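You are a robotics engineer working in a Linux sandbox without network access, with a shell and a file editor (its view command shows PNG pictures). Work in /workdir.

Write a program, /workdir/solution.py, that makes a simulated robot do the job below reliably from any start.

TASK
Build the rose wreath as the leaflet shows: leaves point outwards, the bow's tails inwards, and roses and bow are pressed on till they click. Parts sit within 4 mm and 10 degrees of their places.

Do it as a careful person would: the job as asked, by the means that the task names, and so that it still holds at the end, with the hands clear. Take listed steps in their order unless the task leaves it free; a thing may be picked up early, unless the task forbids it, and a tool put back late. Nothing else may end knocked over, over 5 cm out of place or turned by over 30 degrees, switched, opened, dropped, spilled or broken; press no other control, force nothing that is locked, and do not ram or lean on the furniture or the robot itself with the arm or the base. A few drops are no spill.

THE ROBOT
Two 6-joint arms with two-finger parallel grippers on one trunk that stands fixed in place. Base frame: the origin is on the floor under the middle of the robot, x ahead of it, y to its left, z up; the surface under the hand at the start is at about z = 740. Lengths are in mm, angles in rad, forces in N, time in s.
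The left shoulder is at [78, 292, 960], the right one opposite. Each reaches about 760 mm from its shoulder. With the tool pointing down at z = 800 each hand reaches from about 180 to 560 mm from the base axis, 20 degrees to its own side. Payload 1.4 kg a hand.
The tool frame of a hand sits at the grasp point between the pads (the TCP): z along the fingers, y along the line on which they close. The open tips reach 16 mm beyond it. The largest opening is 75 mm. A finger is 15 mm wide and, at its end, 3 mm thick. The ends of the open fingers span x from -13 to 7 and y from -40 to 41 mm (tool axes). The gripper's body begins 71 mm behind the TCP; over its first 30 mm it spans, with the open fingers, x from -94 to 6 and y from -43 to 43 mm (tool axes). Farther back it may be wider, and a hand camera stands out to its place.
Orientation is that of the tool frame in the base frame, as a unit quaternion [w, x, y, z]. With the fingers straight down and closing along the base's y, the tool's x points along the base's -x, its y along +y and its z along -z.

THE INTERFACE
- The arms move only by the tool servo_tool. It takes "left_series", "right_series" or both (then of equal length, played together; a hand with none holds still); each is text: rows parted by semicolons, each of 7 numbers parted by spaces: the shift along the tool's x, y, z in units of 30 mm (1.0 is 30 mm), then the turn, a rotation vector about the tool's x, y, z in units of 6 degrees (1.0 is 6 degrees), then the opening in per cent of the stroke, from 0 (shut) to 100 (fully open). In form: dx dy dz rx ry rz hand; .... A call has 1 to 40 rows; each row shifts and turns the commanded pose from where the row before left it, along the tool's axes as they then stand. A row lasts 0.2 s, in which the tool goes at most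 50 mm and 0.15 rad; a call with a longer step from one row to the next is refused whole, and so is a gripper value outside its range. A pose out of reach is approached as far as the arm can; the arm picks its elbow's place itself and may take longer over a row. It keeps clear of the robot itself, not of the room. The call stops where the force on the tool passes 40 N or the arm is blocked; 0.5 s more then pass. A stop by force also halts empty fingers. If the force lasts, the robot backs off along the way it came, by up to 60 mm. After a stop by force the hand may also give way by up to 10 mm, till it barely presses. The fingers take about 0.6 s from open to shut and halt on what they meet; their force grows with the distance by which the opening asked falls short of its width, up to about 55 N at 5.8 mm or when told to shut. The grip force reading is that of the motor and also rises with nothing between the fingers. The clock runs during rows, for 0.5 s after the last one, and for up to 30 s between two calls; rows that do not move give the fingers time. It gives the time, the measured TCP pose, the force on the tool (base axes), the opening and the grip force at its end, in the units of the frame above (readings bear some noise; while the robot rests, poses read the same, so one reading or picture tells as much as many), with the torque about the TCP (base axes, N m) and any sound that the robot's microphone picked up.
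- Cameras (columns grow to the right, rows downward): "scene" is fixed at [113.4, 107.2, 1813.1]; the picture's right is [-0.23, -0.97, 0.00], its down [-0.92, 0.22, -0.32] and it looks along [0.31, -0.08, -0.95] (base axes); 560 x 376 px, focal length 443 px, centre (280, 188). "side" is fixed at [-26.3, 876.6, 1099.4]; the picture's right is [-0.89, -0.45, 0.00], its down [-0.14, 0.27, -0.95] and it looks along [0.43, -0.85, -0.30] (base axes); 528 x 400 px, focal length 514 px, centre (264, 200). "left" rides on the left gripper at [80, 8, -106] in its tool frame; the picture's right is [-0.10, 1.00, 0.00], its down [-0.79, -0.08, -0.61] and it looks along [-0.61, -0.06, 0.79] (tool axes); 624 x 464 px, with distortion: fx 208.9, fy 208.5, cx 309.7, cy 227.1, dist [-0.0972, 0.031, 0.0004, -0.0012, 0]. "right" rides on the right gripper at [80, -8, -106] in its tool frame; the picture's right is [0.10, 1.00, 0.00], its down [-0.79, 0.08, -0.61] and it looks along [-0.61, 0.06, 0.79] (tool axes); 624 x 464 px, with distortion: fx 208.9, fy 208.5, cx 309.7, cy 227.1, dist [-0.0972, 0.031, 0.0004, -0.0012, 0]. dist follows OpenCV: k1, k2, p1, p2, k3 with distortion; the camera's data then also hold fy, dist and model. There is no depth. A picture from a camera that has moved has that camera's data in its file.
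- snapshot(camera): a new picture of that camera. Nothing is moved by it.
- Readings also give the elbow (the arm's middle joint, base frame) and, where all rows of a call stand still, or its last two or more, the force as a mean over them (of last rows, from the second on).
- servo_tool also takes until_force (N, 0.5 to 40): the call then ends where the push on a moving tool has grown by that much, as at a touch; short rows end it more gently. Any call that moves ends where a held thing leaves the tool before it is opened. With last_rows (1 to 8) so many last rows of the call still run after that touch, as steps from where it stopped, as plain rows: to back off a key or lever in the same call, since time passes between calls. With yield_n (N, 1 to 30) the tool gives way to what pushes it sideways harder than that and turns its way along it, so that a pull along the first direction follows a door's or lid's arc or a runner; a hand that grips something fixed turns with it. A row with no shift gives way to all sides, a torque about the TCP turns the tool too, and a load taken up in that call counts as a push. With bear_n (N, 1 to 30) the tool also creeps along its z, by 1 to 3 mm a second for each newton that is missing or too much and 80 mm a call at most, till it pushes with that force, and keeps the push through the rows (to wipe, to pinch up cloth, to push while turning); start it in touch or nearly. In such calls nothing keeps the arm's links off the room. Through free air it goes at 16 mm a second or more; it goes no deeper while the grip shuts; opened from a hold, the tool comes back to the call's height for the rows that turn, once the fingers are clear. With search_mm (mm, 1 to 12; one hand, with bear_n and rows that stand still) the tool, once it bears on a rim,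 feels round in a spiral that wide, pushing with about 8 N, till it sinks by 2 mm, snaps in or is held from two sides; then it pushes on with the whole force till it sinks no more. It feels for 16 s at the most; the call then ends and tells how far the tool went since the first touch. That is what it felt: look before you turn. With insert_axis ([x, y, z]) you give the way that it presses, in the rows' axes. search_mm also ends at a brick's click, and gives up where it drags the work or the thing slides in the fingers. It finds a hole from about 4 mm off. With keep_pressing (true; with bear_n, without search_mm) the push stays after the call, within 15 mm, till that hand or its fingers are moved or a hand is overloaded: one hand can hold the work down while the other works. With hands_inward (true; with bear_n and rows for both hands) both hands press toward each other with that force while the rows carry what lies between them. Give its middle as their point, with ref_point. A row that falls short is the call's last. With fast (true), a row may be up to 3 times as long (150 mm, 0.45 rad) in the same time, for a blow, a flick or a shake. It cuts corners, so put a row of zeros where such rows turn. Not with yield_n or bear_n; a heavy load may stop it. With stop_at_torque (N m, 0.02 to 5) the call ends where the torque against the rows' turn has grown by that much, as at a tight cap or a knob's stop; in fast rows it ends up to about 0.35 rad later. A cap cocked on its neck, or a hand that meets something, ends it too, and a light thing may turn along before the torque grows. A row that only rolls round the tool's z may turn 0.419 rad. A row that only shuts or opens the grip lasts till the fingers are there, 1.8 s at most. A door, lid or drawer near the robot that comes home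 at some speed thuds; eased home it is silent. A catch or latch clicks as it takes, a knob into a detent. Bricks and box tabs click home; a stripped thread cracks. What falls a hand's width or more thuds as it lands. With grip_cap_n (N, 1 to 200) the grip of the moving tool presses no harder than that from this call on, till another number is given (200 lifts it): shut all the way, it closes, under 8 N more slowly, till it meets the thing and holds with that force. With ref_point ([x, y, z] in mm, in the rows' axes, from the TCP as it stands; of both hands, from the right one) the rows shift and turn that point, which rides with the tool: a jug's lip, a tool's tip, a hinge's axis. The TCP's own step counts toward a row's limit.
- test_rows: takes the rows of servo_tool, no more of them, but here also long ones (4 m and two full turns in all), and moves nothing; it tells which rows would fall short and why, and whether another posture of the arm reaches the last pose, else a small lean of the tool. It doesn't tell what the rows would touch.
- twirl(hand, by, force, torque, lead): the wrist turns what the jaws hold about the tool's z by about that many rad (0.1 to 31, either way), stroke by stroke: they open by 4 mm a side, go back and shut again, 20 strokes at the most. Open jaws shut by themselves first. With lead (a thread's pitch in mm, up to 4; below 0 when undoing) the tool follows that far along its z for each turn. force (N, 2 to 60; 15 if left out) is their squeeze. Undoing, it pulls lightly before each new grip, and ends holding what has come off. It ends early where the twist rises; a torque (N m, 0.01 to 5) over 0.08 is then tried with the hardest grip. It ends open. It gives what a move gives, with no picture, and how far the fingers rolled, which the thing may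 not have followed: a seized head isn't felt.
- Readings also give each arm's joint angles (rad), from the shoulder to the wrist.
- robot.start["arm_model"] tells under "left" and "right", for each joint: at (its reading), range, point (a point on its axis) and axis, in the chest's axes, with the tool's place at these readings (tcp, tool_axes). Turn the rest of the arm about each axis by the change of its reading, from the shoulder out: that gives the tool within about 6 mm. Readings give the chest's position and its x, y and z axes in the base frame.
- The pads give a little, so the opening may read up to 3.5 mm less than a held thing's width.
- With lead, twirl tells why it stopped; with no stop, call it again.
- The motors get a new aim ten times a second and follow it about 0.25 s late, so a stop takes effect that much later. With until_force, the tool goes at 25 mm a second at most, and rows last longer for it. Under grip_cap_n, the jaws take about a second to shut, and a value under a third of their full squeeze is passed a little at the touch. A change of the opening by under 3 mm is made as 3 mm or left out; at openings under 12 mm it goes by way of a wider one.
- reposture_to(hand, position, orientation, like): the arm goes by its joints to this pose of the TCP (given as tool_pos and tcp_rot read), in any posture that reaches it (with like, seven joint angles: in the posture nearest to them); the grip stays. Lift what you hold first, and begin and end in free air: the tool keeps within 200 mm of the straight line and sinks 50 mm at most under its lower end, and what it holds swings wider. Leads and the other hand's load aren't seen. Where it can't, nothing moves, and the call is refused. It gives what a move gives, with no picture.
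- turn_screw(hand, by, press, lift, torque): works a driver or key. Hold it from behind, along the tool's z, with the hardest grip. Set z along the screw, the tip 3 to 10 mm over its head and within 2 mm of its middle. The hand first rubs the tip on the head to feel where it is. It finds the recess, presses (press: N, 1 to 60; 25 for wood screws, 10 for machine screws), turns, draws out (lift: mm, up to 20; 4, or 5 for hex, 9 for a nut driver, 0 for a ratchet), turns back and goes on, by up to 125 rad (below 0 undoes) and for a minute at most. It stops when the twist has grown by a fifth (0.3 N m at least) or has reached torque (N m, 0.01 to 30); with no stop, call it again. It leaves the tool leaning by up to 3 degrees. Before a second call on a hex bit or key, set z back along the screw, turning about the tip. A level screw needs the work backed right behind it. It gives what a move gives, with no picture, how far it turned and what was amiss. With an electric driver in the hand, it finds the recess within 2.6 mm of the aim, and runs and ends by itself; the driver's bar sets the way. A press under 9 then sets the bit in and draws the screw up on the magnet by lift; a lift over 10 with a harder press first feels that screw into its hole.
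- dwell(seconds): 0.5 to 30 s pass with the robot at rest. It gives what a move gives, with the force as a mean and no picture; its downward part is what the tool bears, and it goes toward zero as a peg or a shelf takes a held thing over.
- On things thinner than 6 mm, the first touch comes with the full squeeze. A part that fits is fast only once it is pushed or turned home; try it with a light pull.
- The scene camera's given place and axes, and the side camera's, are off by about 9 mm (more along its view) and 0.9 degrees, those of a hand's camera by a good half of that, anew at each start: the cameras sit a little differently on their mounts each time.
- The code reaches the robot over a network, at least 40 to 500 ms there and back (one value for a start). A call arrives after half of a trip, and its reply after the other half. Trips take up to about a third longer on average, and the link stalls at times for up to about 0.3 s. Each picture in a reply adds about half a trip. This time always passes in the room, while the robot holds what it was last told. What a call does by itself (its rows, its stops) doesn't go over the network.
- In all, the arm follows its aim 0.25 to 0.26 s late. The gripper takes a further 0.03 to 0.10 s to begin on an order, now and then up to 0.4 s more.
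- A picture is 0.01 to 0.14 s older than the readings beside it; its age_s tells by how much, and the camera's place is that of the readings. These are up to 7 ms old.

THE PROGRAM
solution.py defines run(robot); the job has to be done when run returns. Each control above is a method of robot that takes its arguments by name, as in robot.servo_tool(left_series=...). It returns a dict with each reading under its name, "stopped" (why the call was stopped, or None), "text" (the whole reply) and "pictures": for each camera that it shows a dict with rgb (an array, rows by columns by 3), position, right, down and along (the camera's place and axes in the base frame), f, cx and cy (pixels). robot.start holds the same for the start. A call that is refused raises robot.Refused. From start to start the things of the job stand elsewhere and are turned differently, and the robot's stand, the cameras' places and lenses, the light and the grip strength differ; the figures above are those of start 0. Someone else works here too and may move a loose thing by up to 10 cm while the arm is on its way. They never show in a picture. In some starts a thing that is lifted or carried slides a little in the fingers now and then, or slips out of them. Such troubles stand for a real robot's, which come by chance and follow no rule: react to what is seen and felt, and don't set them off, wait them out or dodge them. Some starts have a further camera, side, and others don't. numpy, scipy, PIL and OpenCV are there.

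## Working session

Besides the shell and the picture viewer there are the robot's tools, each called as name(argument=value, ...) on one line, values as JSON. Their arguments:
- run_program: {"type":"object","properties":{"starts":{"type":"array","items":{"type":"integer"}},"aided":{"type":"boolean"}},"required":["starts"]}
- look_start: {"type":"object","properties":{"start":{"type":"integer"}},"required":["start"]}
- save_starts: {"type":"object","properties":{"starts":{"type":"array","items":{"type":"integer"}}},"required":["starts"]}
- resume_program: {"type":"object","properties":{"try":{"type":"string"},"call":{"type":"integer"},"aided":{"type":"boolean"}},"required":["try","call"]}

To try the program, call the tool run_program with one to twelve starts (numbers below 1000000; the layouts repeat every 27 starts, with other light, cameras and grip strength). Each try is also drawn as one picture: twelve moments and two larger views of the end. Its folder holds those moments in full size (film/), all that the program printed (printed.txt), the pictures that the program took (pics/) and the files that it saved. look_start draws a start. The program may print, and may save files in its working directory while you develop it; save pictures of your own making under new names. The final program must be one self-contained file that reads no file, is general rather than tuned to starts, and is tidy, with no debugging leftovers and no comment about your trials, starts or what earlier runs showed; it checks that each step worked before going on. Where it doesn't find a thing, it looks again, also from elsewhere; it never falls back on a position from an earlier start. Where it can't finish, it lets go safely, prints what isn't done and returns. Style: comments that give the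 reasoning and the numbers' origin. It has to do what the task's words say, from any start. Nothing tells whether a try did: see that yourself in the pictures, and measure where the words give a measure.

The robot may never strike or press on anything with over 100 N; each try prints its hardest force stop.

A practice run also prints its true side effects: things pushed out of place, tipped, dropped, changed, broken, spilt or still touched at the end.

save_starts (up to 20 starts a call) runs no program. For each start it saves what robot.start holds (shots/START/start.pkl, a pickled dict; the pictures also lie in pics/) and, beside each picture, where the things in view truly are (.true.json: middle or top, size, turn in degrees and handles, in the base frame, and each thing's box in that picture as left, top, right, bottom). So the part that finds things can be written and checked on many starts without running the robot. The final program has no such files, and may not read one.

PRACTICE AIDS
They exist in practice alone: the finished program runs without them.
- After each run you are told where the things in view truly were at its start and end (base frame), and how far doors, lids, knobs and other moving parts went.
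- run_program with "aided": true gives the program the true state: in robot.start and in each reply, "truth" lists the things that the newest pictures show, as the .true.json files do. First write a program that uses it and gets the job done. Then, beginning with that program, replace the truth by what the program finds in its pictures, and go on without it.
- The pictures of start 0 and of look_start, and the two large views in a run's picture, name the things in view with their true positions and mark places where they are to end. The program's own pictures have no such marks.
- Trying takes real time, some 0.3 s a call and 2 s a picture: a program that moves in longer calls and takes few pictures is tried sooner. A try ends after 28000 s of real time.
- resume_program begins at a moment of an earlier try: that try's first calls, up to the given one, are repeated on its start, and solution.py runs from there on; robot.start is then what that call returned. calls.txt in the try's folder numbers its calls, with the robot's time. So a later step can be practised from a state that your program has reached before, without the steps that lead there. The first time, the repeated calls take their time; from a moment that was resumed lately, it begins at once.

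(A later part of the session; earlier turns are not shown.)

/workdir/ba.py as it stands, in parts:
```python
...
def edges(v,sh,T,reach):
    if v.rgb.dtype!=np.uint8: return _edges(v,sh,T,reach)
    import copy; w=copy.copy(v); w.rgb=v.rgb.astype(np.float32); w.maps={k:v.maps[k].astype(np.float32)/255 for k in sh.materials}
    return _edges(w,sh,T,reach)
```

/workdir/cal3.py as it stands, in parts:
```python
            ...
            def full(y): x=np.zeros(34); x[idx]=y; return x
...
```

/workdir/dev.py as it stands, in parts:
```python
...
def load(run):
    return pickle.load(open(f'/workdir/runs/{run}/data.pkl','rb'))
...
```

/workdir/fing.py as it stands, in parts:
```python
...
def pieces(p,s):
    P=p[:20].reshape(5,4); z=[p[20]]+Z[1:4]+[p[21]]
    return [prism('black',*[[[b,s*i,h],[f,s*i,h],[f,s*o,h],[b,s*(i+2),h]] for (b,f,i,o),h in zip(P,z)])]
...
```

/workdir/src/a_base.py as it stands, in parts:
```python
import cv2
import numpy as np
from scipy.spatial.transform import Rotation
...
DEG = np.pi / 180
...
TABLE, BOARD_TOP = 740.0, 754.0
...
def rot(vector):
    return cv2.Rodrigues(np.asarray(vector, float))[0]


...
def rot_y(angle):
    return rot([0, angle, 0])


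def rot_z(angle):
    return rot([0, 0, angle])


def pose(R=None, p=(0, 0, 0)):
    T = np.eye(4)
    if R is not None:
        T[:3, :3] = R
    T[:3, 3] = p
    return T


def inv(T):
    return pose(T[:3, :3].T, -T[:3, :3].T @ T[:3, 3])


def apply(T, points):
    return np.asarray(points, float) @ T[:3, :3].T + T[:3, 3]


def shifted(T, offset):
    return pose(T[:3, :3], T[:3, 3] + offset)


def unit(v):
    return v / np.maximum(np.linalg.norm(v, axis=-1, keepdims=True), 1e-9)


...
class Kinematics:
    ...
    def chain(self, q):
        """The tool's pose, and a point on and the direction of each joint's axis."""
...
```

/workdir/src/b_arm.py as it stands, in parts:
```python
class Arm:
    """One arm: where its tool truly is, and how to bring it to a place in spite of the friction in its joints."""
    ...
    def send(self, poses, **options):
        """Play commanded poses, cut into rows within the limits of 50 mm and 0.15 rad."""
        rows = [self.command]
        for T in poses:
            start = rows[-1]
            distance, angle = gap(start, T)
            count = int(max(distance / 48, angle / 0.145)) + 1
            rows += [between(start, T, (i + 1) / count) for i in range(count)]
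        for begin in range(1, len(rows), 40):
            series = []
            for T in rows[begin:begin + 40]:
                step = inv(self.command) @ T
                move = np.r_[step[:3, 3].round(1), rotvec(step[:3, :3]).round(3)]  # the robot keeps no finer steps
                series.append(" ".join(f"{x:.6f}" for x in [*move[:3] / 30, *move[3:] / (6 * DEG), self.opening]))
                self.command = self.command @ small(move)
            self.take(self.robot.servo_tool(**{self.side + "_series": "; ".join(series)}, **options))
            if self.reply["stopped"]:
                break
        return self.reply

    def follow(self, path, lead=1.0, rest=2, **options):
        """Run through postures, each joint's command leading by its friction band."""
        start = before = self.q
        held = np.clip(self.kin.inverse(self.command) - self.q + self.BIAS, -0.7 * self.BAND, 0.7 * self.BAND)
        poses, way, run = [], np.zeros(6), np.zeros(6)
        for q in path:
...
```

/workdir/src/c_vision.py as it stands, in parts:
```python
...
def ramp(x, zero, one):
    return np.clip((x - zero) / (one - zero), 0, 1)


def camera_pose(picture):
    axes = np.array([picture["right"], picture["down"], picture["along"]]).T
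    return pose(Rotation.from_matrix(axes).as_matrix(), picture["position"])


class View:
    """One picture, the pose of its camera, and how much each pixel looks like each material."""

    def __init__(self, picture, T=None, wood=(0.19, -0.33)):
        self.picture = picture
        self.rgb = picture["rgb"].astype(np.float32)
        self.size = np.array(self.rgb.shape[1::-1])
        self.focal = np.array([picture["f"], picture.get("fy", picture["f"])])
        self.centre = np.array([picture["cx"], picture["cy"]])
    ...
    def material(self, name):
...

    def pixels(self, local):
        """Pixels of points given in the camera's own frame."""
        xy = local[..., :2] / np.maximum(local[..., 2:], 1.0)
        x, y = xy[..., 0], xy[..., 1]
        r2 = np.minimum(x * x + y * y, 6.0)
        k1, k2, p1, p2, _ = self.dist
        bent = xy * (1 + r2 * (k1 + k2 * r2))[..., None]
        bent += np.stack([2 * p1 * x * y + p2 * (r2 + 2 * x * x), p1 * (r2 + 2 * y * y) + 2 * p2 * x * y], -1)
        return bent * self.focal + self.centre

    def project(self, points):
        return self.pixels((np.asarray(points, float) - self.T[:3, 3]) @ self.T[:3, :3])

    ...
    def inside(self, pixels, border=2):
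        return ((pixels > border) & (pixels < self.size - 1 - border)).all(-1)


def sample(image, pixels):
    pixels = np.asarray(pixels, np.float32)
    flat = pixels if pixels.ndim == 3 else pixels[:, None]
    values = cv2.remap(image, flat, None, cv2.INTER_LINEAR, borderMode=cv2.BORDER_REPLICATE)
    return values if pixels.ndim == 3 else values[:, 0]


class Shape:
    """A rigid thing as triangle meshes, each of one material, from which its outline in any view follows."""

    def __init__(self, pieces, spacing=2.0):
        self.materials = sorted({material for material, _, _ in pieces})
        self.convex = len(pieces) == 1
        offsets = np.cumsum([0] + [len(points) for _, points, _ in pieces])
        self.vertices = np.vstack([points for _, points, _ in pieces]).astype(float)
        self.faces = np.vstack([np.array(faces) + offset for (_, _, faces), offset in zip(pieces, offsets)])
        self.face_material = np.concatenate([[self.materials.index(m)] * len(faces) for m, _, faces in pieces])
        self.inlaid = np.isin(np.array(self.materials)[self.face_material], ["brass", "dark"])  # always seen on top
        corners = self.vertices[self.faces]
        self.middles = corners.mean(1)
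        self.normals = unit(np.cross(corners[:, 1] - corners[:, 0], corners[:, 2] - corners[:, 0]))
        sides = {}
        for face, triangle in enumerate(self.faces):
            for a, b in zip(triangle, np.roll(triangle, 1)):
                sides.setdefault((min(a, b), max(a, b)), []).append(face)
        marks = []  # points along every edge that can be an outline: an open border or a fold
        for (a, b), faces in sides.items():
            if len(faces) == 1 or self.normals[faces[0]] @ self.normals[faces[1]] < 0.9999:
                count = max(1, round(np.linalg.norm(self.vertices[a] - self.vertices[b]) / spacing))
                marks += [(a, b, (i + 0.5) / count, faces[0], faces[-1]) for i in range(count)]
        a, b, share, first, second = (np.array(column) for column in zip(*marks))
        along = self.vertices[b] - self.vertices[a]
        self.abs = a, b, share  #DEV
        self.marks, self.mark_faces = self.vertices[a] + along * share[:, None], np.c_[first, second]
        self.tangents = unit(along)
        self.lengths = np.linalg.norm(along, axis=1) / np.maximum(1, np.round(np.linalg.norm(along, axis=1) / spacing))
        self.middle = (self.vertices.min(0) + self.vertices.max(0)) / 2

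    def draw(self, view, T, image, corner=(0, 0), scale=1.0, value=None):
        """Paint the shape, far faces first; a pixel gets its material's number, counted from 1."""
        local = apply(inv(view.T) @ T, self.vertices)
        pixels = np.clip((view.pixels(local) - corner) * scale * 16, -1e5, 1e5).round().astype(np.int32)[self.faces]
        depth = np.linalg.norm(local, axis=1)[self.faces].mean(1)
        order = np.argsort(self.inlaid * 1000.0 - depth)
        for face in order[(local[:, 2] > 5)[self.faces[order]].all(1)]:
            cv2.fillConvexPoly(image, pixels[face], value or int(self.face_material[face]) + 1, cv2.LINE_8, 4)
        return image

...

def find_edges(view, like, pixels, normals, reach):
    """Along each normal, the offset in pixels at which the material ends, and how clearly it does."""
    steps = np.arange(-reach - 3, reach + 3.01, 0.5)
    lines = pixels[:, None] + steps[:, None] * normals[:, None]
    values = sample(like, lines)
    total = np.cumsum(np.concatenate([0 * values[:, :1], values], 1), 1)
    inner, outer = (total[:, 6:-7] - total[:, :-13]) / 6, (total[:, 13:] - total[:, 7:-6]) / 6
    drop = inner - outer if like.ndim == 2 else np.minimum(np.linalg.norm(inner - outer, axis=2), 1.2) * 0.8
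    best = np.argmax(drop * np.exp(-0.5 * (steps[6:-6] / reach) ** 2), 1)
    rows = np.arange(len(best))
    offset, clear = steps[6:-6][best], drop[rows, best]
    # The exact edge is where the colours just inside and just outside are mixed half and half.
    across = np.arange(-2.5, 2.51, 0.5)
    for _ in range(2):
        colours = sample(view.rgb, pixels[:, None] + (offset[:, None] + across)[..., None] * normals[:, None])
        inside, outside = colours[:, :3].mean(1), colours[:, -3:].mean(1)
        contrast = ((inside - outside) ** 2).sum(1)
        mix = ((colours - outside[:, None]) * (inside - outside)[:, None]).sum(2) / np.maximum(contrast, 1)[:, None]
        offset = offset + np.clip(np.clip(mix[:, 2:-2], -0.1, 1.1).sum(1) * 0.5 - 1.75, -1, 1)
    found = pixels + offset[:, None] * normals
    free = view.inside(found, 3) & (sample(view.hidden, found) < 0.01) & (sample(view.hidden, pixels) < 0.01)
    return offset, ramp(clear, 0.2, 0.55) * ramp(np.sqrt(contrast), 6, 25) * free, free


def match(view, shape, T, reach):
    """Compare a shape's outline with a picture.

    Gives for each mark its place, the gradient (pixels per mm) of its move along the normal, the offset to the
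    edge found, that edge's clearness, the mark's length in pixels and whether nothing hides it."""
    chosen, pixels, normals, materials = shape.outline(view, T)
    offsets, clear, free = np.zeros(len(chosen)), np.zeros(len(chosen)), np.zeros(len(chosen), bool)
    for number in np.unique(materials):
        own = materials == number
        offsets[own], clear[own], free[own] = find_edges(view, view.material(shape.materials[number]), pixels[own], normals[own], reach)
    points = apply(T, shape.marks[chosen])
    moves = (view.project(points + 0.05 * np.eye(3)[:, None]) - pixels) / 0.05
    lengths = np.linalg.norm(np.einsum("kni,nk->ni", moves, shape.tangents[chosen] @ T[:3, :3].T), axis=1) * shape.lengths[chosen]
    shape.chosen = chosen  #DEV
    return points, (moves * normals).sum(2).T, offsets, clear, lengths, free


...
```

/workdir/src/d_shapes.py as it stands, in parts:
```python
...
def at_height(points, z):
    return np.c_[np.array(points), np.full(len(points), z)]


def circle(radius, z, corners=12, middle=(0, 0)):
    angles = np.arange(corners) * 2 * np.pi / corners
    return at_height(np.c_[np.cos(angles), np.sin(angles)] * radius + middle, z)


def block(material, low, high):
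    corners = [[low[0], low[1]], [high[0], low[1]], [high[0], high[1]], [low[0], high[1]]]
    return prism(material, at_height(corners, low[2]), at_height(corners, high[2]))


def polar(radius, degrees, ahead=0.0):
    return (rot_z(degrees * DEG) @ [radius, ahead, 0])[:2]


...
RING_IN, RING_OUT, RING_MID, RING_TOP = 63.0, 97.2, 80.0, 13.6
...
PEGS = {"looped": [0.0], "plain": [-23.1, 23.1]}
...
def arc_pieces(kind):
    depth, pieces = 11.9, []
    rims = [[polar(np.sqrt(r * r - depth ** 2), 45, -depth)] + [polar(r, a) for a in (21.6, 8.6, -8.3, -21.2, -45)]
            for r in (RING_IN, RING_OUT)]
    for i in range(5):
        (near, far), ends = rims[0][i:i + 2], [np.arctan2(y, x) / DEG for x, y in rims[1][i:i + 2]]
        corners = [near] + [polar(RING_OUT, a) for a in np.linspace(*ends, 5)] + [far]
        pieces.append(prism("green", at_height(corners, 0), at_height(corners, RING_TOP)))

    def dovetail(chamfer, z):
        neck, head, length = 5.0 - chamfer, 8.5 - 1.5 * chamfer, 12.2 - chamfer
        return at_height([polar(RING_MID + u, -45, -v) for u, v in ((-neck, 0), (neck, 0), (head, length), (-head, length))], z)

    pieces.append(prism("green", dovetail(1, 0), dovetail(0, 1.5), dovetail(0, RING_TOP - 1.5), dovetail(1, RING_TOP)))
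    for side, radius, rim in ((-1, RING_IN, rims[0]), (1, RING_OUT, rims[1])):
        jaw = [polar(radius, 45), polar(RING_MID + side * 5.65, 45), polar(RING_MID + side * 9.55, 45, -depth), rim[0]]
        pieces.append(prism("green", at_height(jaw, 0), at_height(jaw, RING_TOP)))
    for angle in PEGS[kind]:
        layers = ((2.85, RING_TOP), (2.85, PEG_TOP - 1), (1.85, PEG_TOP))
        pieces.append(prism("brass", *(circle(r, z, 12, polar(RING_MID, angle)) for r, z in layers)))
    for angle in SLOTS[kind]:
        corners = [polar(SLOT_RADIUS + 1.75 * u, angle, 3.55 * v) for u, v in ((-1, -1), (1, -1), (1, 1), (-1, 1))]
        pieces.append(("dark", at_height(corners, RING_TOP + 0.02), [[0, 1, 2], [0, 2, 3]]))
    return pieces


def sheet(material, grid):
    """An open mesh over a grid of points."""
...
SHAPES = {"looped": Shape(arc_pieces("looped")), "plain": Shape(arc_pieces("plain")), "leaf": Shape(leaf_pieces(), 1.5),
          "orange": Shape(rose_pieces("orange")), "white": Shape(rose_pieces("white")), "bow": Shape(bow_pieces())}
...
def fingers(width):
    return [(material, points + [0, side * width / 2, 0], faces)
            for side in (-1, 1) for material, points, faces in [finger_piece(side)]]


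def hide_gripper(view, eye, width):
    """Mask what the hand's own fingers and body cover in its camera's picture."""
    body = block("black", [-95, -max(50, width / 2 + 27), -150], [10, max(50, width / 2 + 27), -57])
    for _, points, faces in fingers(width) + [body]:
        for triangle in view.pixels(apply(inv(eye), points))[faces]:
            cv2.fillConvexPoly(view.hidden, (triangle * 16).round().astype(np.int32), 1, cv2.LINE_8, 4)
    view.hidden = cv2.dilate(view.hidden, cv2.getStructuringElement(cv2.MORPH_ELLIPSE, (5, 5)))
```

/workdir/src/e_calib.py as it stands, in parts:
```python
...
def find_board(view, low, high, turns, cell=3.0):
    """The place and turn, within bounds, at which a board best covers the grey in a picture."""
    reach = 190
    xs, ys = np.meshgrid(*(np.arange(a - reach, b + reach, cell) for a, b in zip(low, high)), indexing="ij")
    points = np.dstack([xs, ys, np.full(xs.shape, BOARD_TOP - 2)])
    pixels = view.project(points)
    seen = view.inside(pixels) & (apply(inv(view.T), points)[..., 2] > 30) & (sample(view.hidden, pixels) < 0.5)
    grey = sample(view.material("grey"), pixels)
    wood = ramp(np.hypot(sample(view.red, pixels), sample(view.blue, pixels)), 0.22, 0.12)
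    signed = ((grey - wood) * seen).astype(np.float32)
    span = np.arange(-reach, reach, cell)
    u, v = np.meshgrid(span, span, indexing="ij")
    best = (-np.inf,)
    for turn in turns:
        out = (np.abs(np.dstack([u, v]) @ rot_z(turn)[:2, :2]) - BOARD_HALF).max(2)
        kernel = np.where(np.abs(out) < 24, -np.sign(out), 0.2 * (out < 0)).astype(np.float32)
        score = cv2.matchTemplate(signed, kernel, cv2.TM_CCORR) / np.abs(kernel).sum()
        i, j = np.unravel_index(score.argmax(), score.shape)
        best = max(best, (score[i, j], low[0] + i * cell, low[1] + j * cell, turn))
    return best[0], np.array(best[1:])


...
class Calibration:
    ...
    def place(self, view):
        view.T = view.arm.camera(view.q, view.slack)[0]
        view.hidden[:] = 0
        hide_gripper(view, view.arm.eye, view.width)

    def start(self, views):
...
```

View /workdir/tmp/m.png

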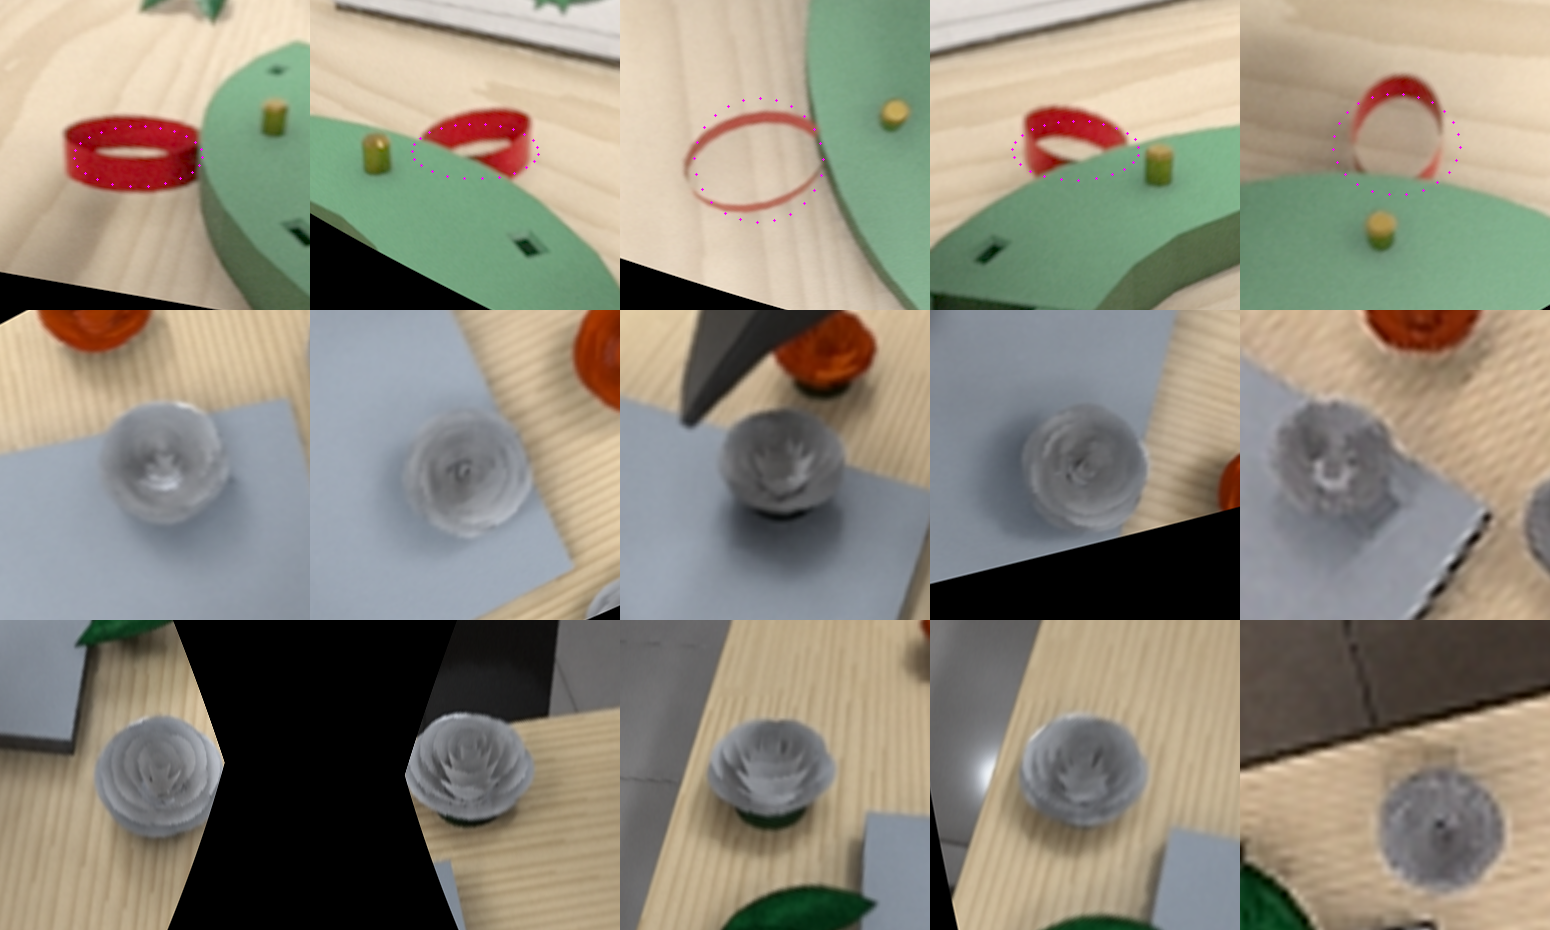

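```bash
cd /workdir && cp -r src src_old1 && python3 - <<'E'
import re
s=open('src/c_vision.py').read()
a=s.index('class View:'); b=s.index('    def pixels(self, local):')
s=s[:a]+'''def sample(image, pixels):
    """An image's values between its pixels."""
    flat = np.reshape(pixels, (-1, 2)).astype(np.float32)
    width = min(max(len(flat), 1), 4096)
    padded = np.resize(flat, (len(flat) // width + 1, width, 2))
    values = cv2.remap(image, padded, None, cv2.INTER_LINEAR, borderMode=cv2.BORDER_REPLICATE)
    return values.reshape(-1, *image.shape[2:])[:len(flat)].reshape(np.shape(pixels)[:-1] + image.shape[2:]).astype(np.float32)


class View:
    """One picture, the pose of its camera, and how much each pixel looks like each material."""

    def __init__(self, picture, T=None, wood=(0.19, -0.33)):
        self.picture, self.rgb = picture, picture["rgb"]
        self.size = np.array(self.rgb.shape[1::-1])
        self.focal = np.array([picture["f"], picture.get("fy", picture["f"])])
        self.centre = np.array([picture["cx"], picture["cy"]])
        self.dist = np.array(picture.get("dist", [0] * 5), float)
        self.T = camera_pose(picture) if T is None else T
        self.hidden = np.zeros(self.rgb.shape[:2], np.uint8)
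        # Log colour ratios do not change with brightness; the bare table top sets their zero, which removes the cast.
        log = np.log(cv2.GaussianBlur(self.rgb.astype(np.float32), (0, 0), 0.6) + 5)
        red, blue, light = log[..., 0] - log[..., 1], log[..., 2] - log[..., 1], log[..., 1]
        table = (red > 0.04) & (red < 0.4) & (red - blue > 0.3) & (blue > -0.75) & (light > 4.2)
        self.wood = (np.median(red[table]), np.median(blue[table])) if table.mean() > 0.03 else wood
        self.tint = (np.dstack([red - self.wood[0], blue - self.wood[1], light]) * 4096).astype(np.int16)
        self.board = 0.63  # how much bluer than the table a board is, till one has been seen

    def like(self, names, pixels):
        """For each material named, how much these pixels look like it, from 0 to 1."""
        red, blue, light = np.moveaxis(sample(self.tint, pixels) / 4096, -1, 0)
        rules = {
            "green": lambda: ramp(red + 0.45 * np.clip(blue, 0, 1), -0.12, -0.36),
            "orange": lambda: ramp(red, 0.15, 0.45) * ramp(blue, -0.1, -0.5),
            "red": lambda: ramp(red, 0.3, 0.7) * ramp(blue, -0.1, 0.15),
            "grey": lambda: ramp(blue, 0.12, 0.26) * ramp(np.abs(red + 0.2), 0.3, 0.17) * ramp(light, 3.3, 3.9),
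            "white": lambda: rules["grey"]() * ramp(blue - red - self.board, -0.025, -0.07),
            "wood": lambda: ramp(np.hypot(red, blue), 0.22, 0.12),
            "brass": lambda: ramp(red - blue, -0.25, 0.3),
            # The rest only serve to find edges along a row of pixels.
            "black": lambda: -light,
            "dark": lambda: ramp(light - light.max(-1, keepdims=True), -0.25, -0.7),
            "any": lambda: np.stack([(blue - red) / 0.16, light / 0.9, red / 0.5], -1)}
        return [rules[name]() for name in names]

'''+s[b:]
a=s.index('def sample(image, pixels):\n    pixels = np.asarray'); b=s.index('class Shape:')
s=s[:a].rstrip('\n')+'''

    def shows(self, pixels, border=2):
        return self.inside(pixels, border) & (sample(self.hidden, pixels) == 0)

    def sees(self, points):
        """The pixels of points, and whether the picture shows them."""
        local = (np.asarray(points, np.float32) - self.T[:3, 3].astype(np.float32)) @ self.T[:3, :3].astype(np.float32)
        pixels = self.pixels(local)
        return pixels, self.shows(pixels) & (local[..., 2] > 20)

    def behind(self, things):
        """A copy in which these shapes, each with its pose, count as hidden."""
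        view, cover = copy.copy(self), np.zeros_like(self.hidden)
        for shape, T in things:
            shape.draw(self, T, cover, value=255)
        view.hidden = self.hidden | cv2.dilate(cover, cv2.getStructuringElement(cv2.MORPH_ELLIPSE, (5, 5)))
        return view


def thin(points, spacing):
    return points[np.unique(np.round(points / spacing), axis=0, return_index=True)[1]]


'''+s[b:]
s=s.replace('''    def draw(self, view, T, image''','''    @functools.cached_property
    def surface(self):
        """Points about 1.5 mm apart all over the faces."""
        points = [self.vertices]
        for a, b, c in self.vertices[self.faces]:
            count = int(max(np.linalg.norm(b - a), np.linalg.norm(c - a))) + 1
            u, v = np.mgrid[:count + 1, :count + 1].reshape(2, -1, 1) / count
            points.append((a + u * (b - a) + v * (c - a))[(u + v)[:, 0] < 1.001])
        return thin(np.vstack(points), 1.5)

    @functools.cached_property
    def sparse(self):
        return thin(self.surface, 5.0)

    def draw(self, view, T, image''')
s=s.replace('def find_edges(view, like, pixels','def find_edges(view, material, pixels')
s=s.replace('''    values = sample(like, lines)
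''','''    values, = view.like(["any" if material == "white" else material], lines)  # white hardly differs from a board
''').replace('like.ndim == 2','values.ndim == 2')
s=s.replace('free = view.inside(found, 3) & (sample(view.hidden, found) < 0.01) & (sample(view.hidden, pixels) < 0.01)','free = view.shows(found, 3) & view.shows(pixels)')
s=s.replace('view.material(shape.materials[number])','shape.materials[number]')
open('src/c_vision.py','w').write(s)
s=open('src/a_base.py').read().replace('import cv2\n','import copy\nimport functools\nimport re\n\nimport cv2\n'); open('src/a_base.py','w').write(s)
s=open('src/e_calib.py').read()
a=s.index('    pixels = view.project(points)\n    seen'); b=s.index('    signed =')
s=s[:a]+'''    pixels, seen = view.sees(points)
    grey, wood = view.like(["grey", "wood"], pixels)
'''+s[b:]
s=s.replace('''        view.hidden[:] = 0
        hide_gripper(view, view.arm.eye, view.width)
''','''        view.hidden[:] = 0
        view.hidden = view.behind([(hand_shape(round(view.width)), view.T @ inv(view.arm.eye))]).hidden
''')
open('src/e_calib.py','w').write(s)
s=open('src/d_shapes.py').read()
a=s.index('def hide_gripper')
s=s[:a]+'''@functools.lru_cache(maxsize=8)
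def hand_shape(width):
    """What a hand hides in a picture: the fingers, the rail and the body."""
    half = max(50, width / 2 + 27)
    return Shape(fingers(width) + [block("black", [-95, -half, -85], [10, half, -57]),
                                   block("black", [-80, -35, -200], [-10, 35, -85])], spacing=50)
'''
s=s.replace('''    return pieces


def sheet(''','''    if kind == "looped":
        turn = np.linspace(-2.7, 2.7, 15)
        pieces.append(sheet("red", [at_height(np.c_[113 + 17 * np.cos(turn), 11.2 * np.sin(turn)], z) for z in (5, 12)]))
    return pieces


def sheet(''')
open('src/d_shapes.py','w').write(s)
s=open('src/b_arm.py').read()
s=s.replace('''            if self.reply["stopped"]:
                break
        return self.reply
''','''            if self.reply["stopped"]:
                # After a stop the command lies on that row's line, as far along as the tool got.
                told = re.search(r"row (\\d+)", self.reply["stopped"] + self.reply["text"])
                row = min(begin + int(told[1]) - 1 if told else begin, len(rows) - 1)
                way = unit(rows[row][:3, 3] - rows[row - 1][:3, 3])
                self.command = shifted(rows[row - 1], way * ((self.read - rows[row - 1])[:3, 3] @ way))
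                break
        return self.reply
''')
open('src/b_arm.py','w').write(s)
E
cat > src/f_space.py <<'E'
# ---------------------------------------------------------------- room to move

def stack(R, p):
    """Poses from stacks of rotations and places."""
    T = np.zeros(np.broadcast_shapes(np.shape(R)[:-2], np.shape(p)[:-1]) + (4, 4))
    T[..., :3, :3], T[..., :3, 3], T[..., 3, 3] = R, p, 1
    return T


def spread_out(T, points):
    """The same points carried by each pose of a stack."""
    return points.astype(np.float32) @ T[:, :3, :3].transpose(0, 2, 1).astype(np.float32) + T[:, None, :3, 3].astype(np.float32)


def grid(*axes):
    return np.stack(np.meshgrid(*axes, indexing="ij"), -1).reshape(-1, len(axes))


def finger_back(z):
    """The tool's x at a finger's sloping back; its straight front is at 7 and its end at z = 16."""
    return np.interp(z, [-64, -45, -20, 4, 16], [-94.5, -56.5, -34.5, -13.5, -7])


def finger_points(depths, spacing):
    """Points on both faces of both fingers of a shut gripper."""
    return np.array([[x, side * y, z] for z in depths for side in (-1, 1)
                     for x in np.linspace(finger_back(z), 7, int((7 - finger_back(z)) / spacing) + 2)
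                     for y in (0.01, np.interp(z, [-64, -45, -20, 4, 16], [24, 21, 8, 4.5, 3]))])


TIPS = finger_points((16, 12, 7, 1, -5, -11), 5)
PLATES = finger_points((-21, -33, -45, -55, -64), 14)
BODY = np.vstack([grid(np.linspace(-94, 6, 8), np.linspace(-45, 45, 7), [-72]),  # the rail
                  *(circle(radius, z, 14, (-44, 0)) for radius, z in ((45, -95), (32, -115), (50, -138), (62, -160), (62, -195))),
                  grid(np.linspace(0, 70, 6), [0], [-111]),  # the camera's rod, and its cube of 24 mm
                  grid([-12, 12], [-20, 0, 20], [-12, 12]) @ rot_y(-0.66).T + [87.3, 0, -115.5]])
# Balls that hold a hand, for keeping the two arms apart: x, y, z and radius.
BALLS = np.array([[0, 0, 0, 42], [-25, 0, -42, 62], [-44, 0, -85, 70], [-44, 0, -166, 75], [35, 0, -111, 25], [87, 0, -115, 28]])


def arm_balls(arm, q):
    tool, joints, _ = arm.kin.chain(q)
    joints[1:4] -= np.outer((joints[1:4] - joints[0]) @ rot_z(q[0])[:, 1], rot_z(q[0])[:, 1])
    links = np.vstack([np.linspace(joints[i], joints[i + 1], 5) for i in (1, 2)])
    return np.vstack([apply(tool, BALLS[:, :3]), links]), np.r_[BALLS[:, 3], np.full(len(links), 50)]


def apart(first, second):
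    """The gap between two sets of balls."""
    return (np.linalg.norm(first[0][:, None] - second[0], axis=2) - first[1][:, None] - second[1]).min()


class Heights:
    """The height of whatever stands on each spot of the table."""

    CELL, CORNER, SIZE = 2.0, np.array([60.0, -820.0]), np.array([450, 820])

    def __init__(self, top=None):
        self.top = np.full(self.SIZE, TABLE, np.float32) if top is None else top
        self.grown = {}

    def cells(self, points):
        return tuple(np.clip(((points[..., i] - self.CORNER[i]) / self.CELL + 0.5).astype(int), 0, self.SIZE[i] - 1) for i in (0, 1))

    def including(self, things):
        top = self.top.copy()
        for shape, T in things:
            points = apply(T, shape.surface)
            np.maximum.at(top, self.cells(points), points[:, 2])
        return Heights(top)

    def under(self, points, radius=0):
        """The greatest height within a radius of each point."""
        size = 2 * round(radius / self.CELL) + 1
        if size not in self.grown:
            self.grown[size] = cv2.dilate(self.top, cv2.getStructuringElement(cv2.MORPH_ELLIPSE, (size, size)))
        return self.grown[size][self.cells(points)]

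    def clears(self, T, points, beside, above, widths=None):
        """For each pose, whether these points keep their distances; widths opens points on the fingers."""
        world = spread_out(T, points)
        if widths is not None:
            world += np.sign(points[:, 1:2]).astype(np.float32) * (T[:, None, :3, 1] * np.reshape(widths, (-1, 1, 1)) / 2).astype(np.float32)
        return (world[..., 2] - self.under(world, beside)).min(1, initial=np.inf) > above

    def free(self, T, widths, beside=0, above=0):
        """For each tool pose, whether the hand touches nothing; the distances add to the least ones."""
        widths, free = np.broadcast_to(widths, len(T)), np.ones(len(T), bool)
        for points, side, top, opens in ((TIPS, 2, 1, True), (BODY, 8, 4, False), (PLATES, 8, 3, True)):
            free[free] = self.clears(T[free], points, side + beside, top + above, widths[free] if opens else None)
        return free
E
cat > src/g_grasps.py <<'E'
# ---------------------------------------------------------------- grasps

ROSES = ("orange", "white")
APPROACH = 38.0  # the straight run along the fingers before a grasp and after a release


def grips(kind):
    """Pairs of faces that the fingers can close on: middle, direction, width, cost, and whether the part can be fitted so."""
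    across = [rot_z(angle)[:, 0] for angle in np.arange(0, 180, 15) * DEG]
    if kind in ROSES:
        return [([0, 0, 20], [1, 0, 0], 44, 0, True), ([0, 0, 4], [1, 0, 0], 26, 0.8, False)]
    if kind == "leaf":
        return [([24, 0, 17.3], [0, 1, 0], 37.2, 0, True), ([0, 0, 0], [0, 1, 0], 6.9, 1.5, False), ([0, 0, -4], [1, 0, 0], 3, 2, False)] + \
               [([25, 12 * side, 18], unit(np.array([-0.25, -0.2 * side, 1])), 3, 2, False) for side in (-1, 1)]
    if kind == "bow":
        return [([0, 0, 20], [1, 0, 0], 19, 0.2, True), ([0, 0, 18], [0, 1, 0], 62.6, 0, True)] + \
               [([0, 0, 4], way, 26, 1.5, False) for way in across[::2]]
    return [([*polar(RING_MID, angle), 9.5], rot_z(angle * DEG)[:, 0], 34.6, abs(angle) / 30, True) for angle in (0, -15, 15, -29, 29)] + \
           [([*polar(RING_MID, angle), 18.5], way, 5.7, 2.5, False) for angle in PEGS[kind] for way in across]


class Grasps:
    """All the ways to hold one kind of part, as tool poses in the part's frame."""

    DEPTHS = {5: 0.0, 8: 0.05, 11: 0.25, 13: 0.6}  # the tool's z at the contact, and the cost of so little overlap
    # A grasp may be askew, for a part that is hard to reach: the part then lines up as the fingers close.
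    SKEWS = [np.zeros(3)] + [rot_y(way) @ [angle * DEG, 0, 0] for angle in (12, 24) for way in np.arange(0, 360, 60) * DEG]

    def __init__(self, kind):
        self.points = thin(SHAPES[kind].surface, 2.5).astype(np.float32)
        # A rose is the same at every turn about its axis.
        self.turns = np.array([pose(rot_z(angle * DEG)) for angle in range(0, 360, 15 if kind in ROSES else 360)])
        rounds = np.array([rot_y(angle) @ rot_z(flip) for angle in np.arange(0, 360, 7.5) * DEG for flip in (0, np.pi)])
        columns = []
        for middle, way, width, cost, fits in grips(kind):
            frame = Rotation.align_vectors([way], [[0, 1, 0]])[0].as_matrix()
            for depth, shallow in self.DEPTHS.items():
                straight = stack(frame @ rounds, middle) @ pose(None, [0, 0, -depth])
                for skew in self.SKEWS[:1 if cost > 2 else None]:
                    angle = np.linalg.norm(skew)
                    tools = stack(frame @ rot(skew) @ rounds, middle) @ pose(None, [0, 0, -depth])
                    numbers = width, cost + shallow + angle / (8 * DEG), fits and angle < 0.3
                    columns.append((tools.astype(np.float32), straight.astype(np.float32), *(np.full(len(rounds), x) for x in numbers)))
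        self.tools, self.held, self.widths, self.costs, self.fits = (np.concatenate(column) for column in zip(*columns))
        self.needs = np.full(len(self.tools), -1.0)

    def span(self, tools, beside):
        """How far from the middle the part reaches between the fingers; endless if it meets the body."""
        local = (self.points - tools[:, None, :3, 3]) @ tools[:, :3, :3]
        x, y, z = np.moveaxis(local, -1, 0)
        between_fingers = (z < 16 + beside) & (x < 7 + beside) & (x > finger_back(z) - beside)
        return np.where(z.min(1) < -55, np.inf, (np.abs(y) * between_fingers).max(1))

    def opening(self, chosen):
        """The opening that each grasp needs; endless where the fingers would close on something else."""
        unknown = np.unique(chosen[self.needs[chosen] < 0])
        for some in np.array_split(unknown, len(unknown) // 200 + 1):
            wide = 2 * self.span(self.tools[some], 3.0)
            sound = (2 * self.span(self.held[some], 0.5) < self.widths[some] + 4) & (wide < 67)
            self.needs[some] = np.where(sound, np.minimum(wide + 14, 75), np.inf)
        return self.needs[chosen]


grasps_of = functools.lru_cache(Grasps)


def rate(arm, T, opening, width, heights, least=-0.04):
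    """The cost of coming to each tool pose along the fingers and working them there; endless if that cannot be done."""
    opening, width = np.broadcast_to(opening, len(T)), np.broadcast_to(width, len(T))
    back = [T @ pose(None, [0, 0, -APPROACH * share]) for share in (0.3, 0.65, 1)]
    room = np.minimum(arm.room(T), arm.room(back[-1]))
    good = (room > least) & np.isfinite(opening)
    for poses, widths in ((T, opening), (T, width), *((poses, opening) for poses in back)):
        good[good] = heights.free(poses[good], widths[good])
    roomy = good.copy()
    roomy[good] = heights.free(T[good], opening[good], beside=4) & heights.free(back[0][good], opening[good], 4, 3)
    # The joints' jitter grows as the arm nears a stop or stretches out.
    return np.where(good, 5 * np.maximum(0.2 - room, 0) + 2 * (1 + T[:, 2, 2]) + 0.8 * ~roomy, np.inf)


def takes(arm, kind, P, heights, chosen, least=-0.04, tools=None):
    """For some grasps of a part at the pose P: the least cost over the part's turns, and the tool pose that has it."""
    grasps = grasps_of(kind)
    T = (P @ grasps.turns[:, None] @ (grasps.tools if tools is None else tools)[chosen]).reshape(-1, 4, 4)
    numbers, costs = np.tile(chosen, len(grasps.turns)), np.full(len(T), np.inf)
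    likely = np.flatnonzero(T[:, 2, 2] < -0.5)
    likely = likely[arm.room(T[likely]) > least] if len(likely) else likely
    for some in np.array_split(likely, len(likely) // 1500 + 1):
        if len(some):
            costs[some] = rate(arm, T[some], grasps.opening(numbers[some]), grasps.widths[numbers[some]], heights, least)
    costs, own = costs.reshape(len(grasps.turns), -1), np.arange(len(chosen))
    return costs.min(0), T.reshape(len(grasps.turns), -1, 4, 4)[costs.argmin(0), own]
E
python3 build.py && export OMP_NUM_THREADS=1 && cat > v.py <<'E'
from dev import *
import time
class Rb: pass
rb=Rb(); rb.start=pickle.load(open('shots/0/start.pkl','rb')); arms=[Arm(rb,s) for s in('left','right')]
H=Heights()
for kind,P in(('plain',pose(None,[350,200,740])),('looped',pose(None,[350,200,740])),('leaf',pose(rot_y(35*DEG),[400,200,750])),('orange',pose(None,[400,200,740])),('orange',pose(rot_y(np.pi),[400,200,770])),('bow',pose(None,[400,200,740]))):
    t=time.time(); g=grasps_of(kind); t1=time.time(); 
    for lim in(1.4,9):
        ch=np.flatnonzero(g.costs<lim); c,T=takes(arms[0],kind,P,H,ch); c=c+g.costs[ch]; i=c.argmin(); t2=time.time()
        print(kind,len(g.points),len(ch),np.isfinite(c).sum(),'%.2f %.2f'%(t1-t,t2-t1),c[i].round(2),g.tools[ch[i]][:3,3],g.needs[ch[i]].round(),dict(zip(*[x.tolist() for x in np.unique(g.widths[ch][np.isfinite(c)],return_counts=True)]))); t1=t2
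print(arm_balls(arms[0],arms[0].q)[0][[6,10,15]],rb.start['left_elbow'])
E
python3 v.py
```

```text
plain 2525 1728 129 0.18 0.17 0.05 [80.   0.  17.5] 53.0 {34.6: 129}
plain 2525 34176 433 0.35 1.61 0.05 [80.   0.  17.5] 53.0 {5.7: 61, 34.6: 372}
looped 2618 1728 96 0.17 0.13 0.55 [ 77.27 -20.71  17.5 ] 52.0 {34.6: 96}
looped 2618 29568 297 0.30 1.70 0.55 [ 77.27 -20.71  17.5 ] 52.0 {5.7: 18, 34.6: 279}
leaf 300 384 24 0.04 0.01 0.05 [19.13  0.   23.65] 51.0 {37.2: 24}
leaf 300 24960 129 0.05 0.11 0.05 [19.13  0.   23.65] 51.0 {6.9: 13, 37.2: 116}
orange 973 672 110 0.07 0.28 0.0 [-0.  0. 25.] 59.0 {44: 110}
orange 973 9984 1132 0.35 2.75 0.0 [-0.  0. 25.] 59.0 {44: 1132}
orange 973 672 92 0.00 0.22 0.05 [ 0.  0. 12.] 59.0 {26: 34, 44: 58}
orange 973 9984 910 0.22 1.90 0.05 [ 0.  0. 12.] 59.0 {26: 788, 44: 122}
bow 1332 768 64 0.06 0.02 0.0 [-0.  0. 23.] 75.0 {19.0: 20, 62.6: 44}
bow 1332 39936 479 0.08 0.79 0.0 [-0.  0. 23.] 75.0 {19.0: 130, 62.6: 349}
[[  72.26  305.55  959.9 ]
 [  82.41  310.08 1223.39]
 [ 236.24  378.54 1242.3 ]] [92.9, 285.0, 1223.1]
```

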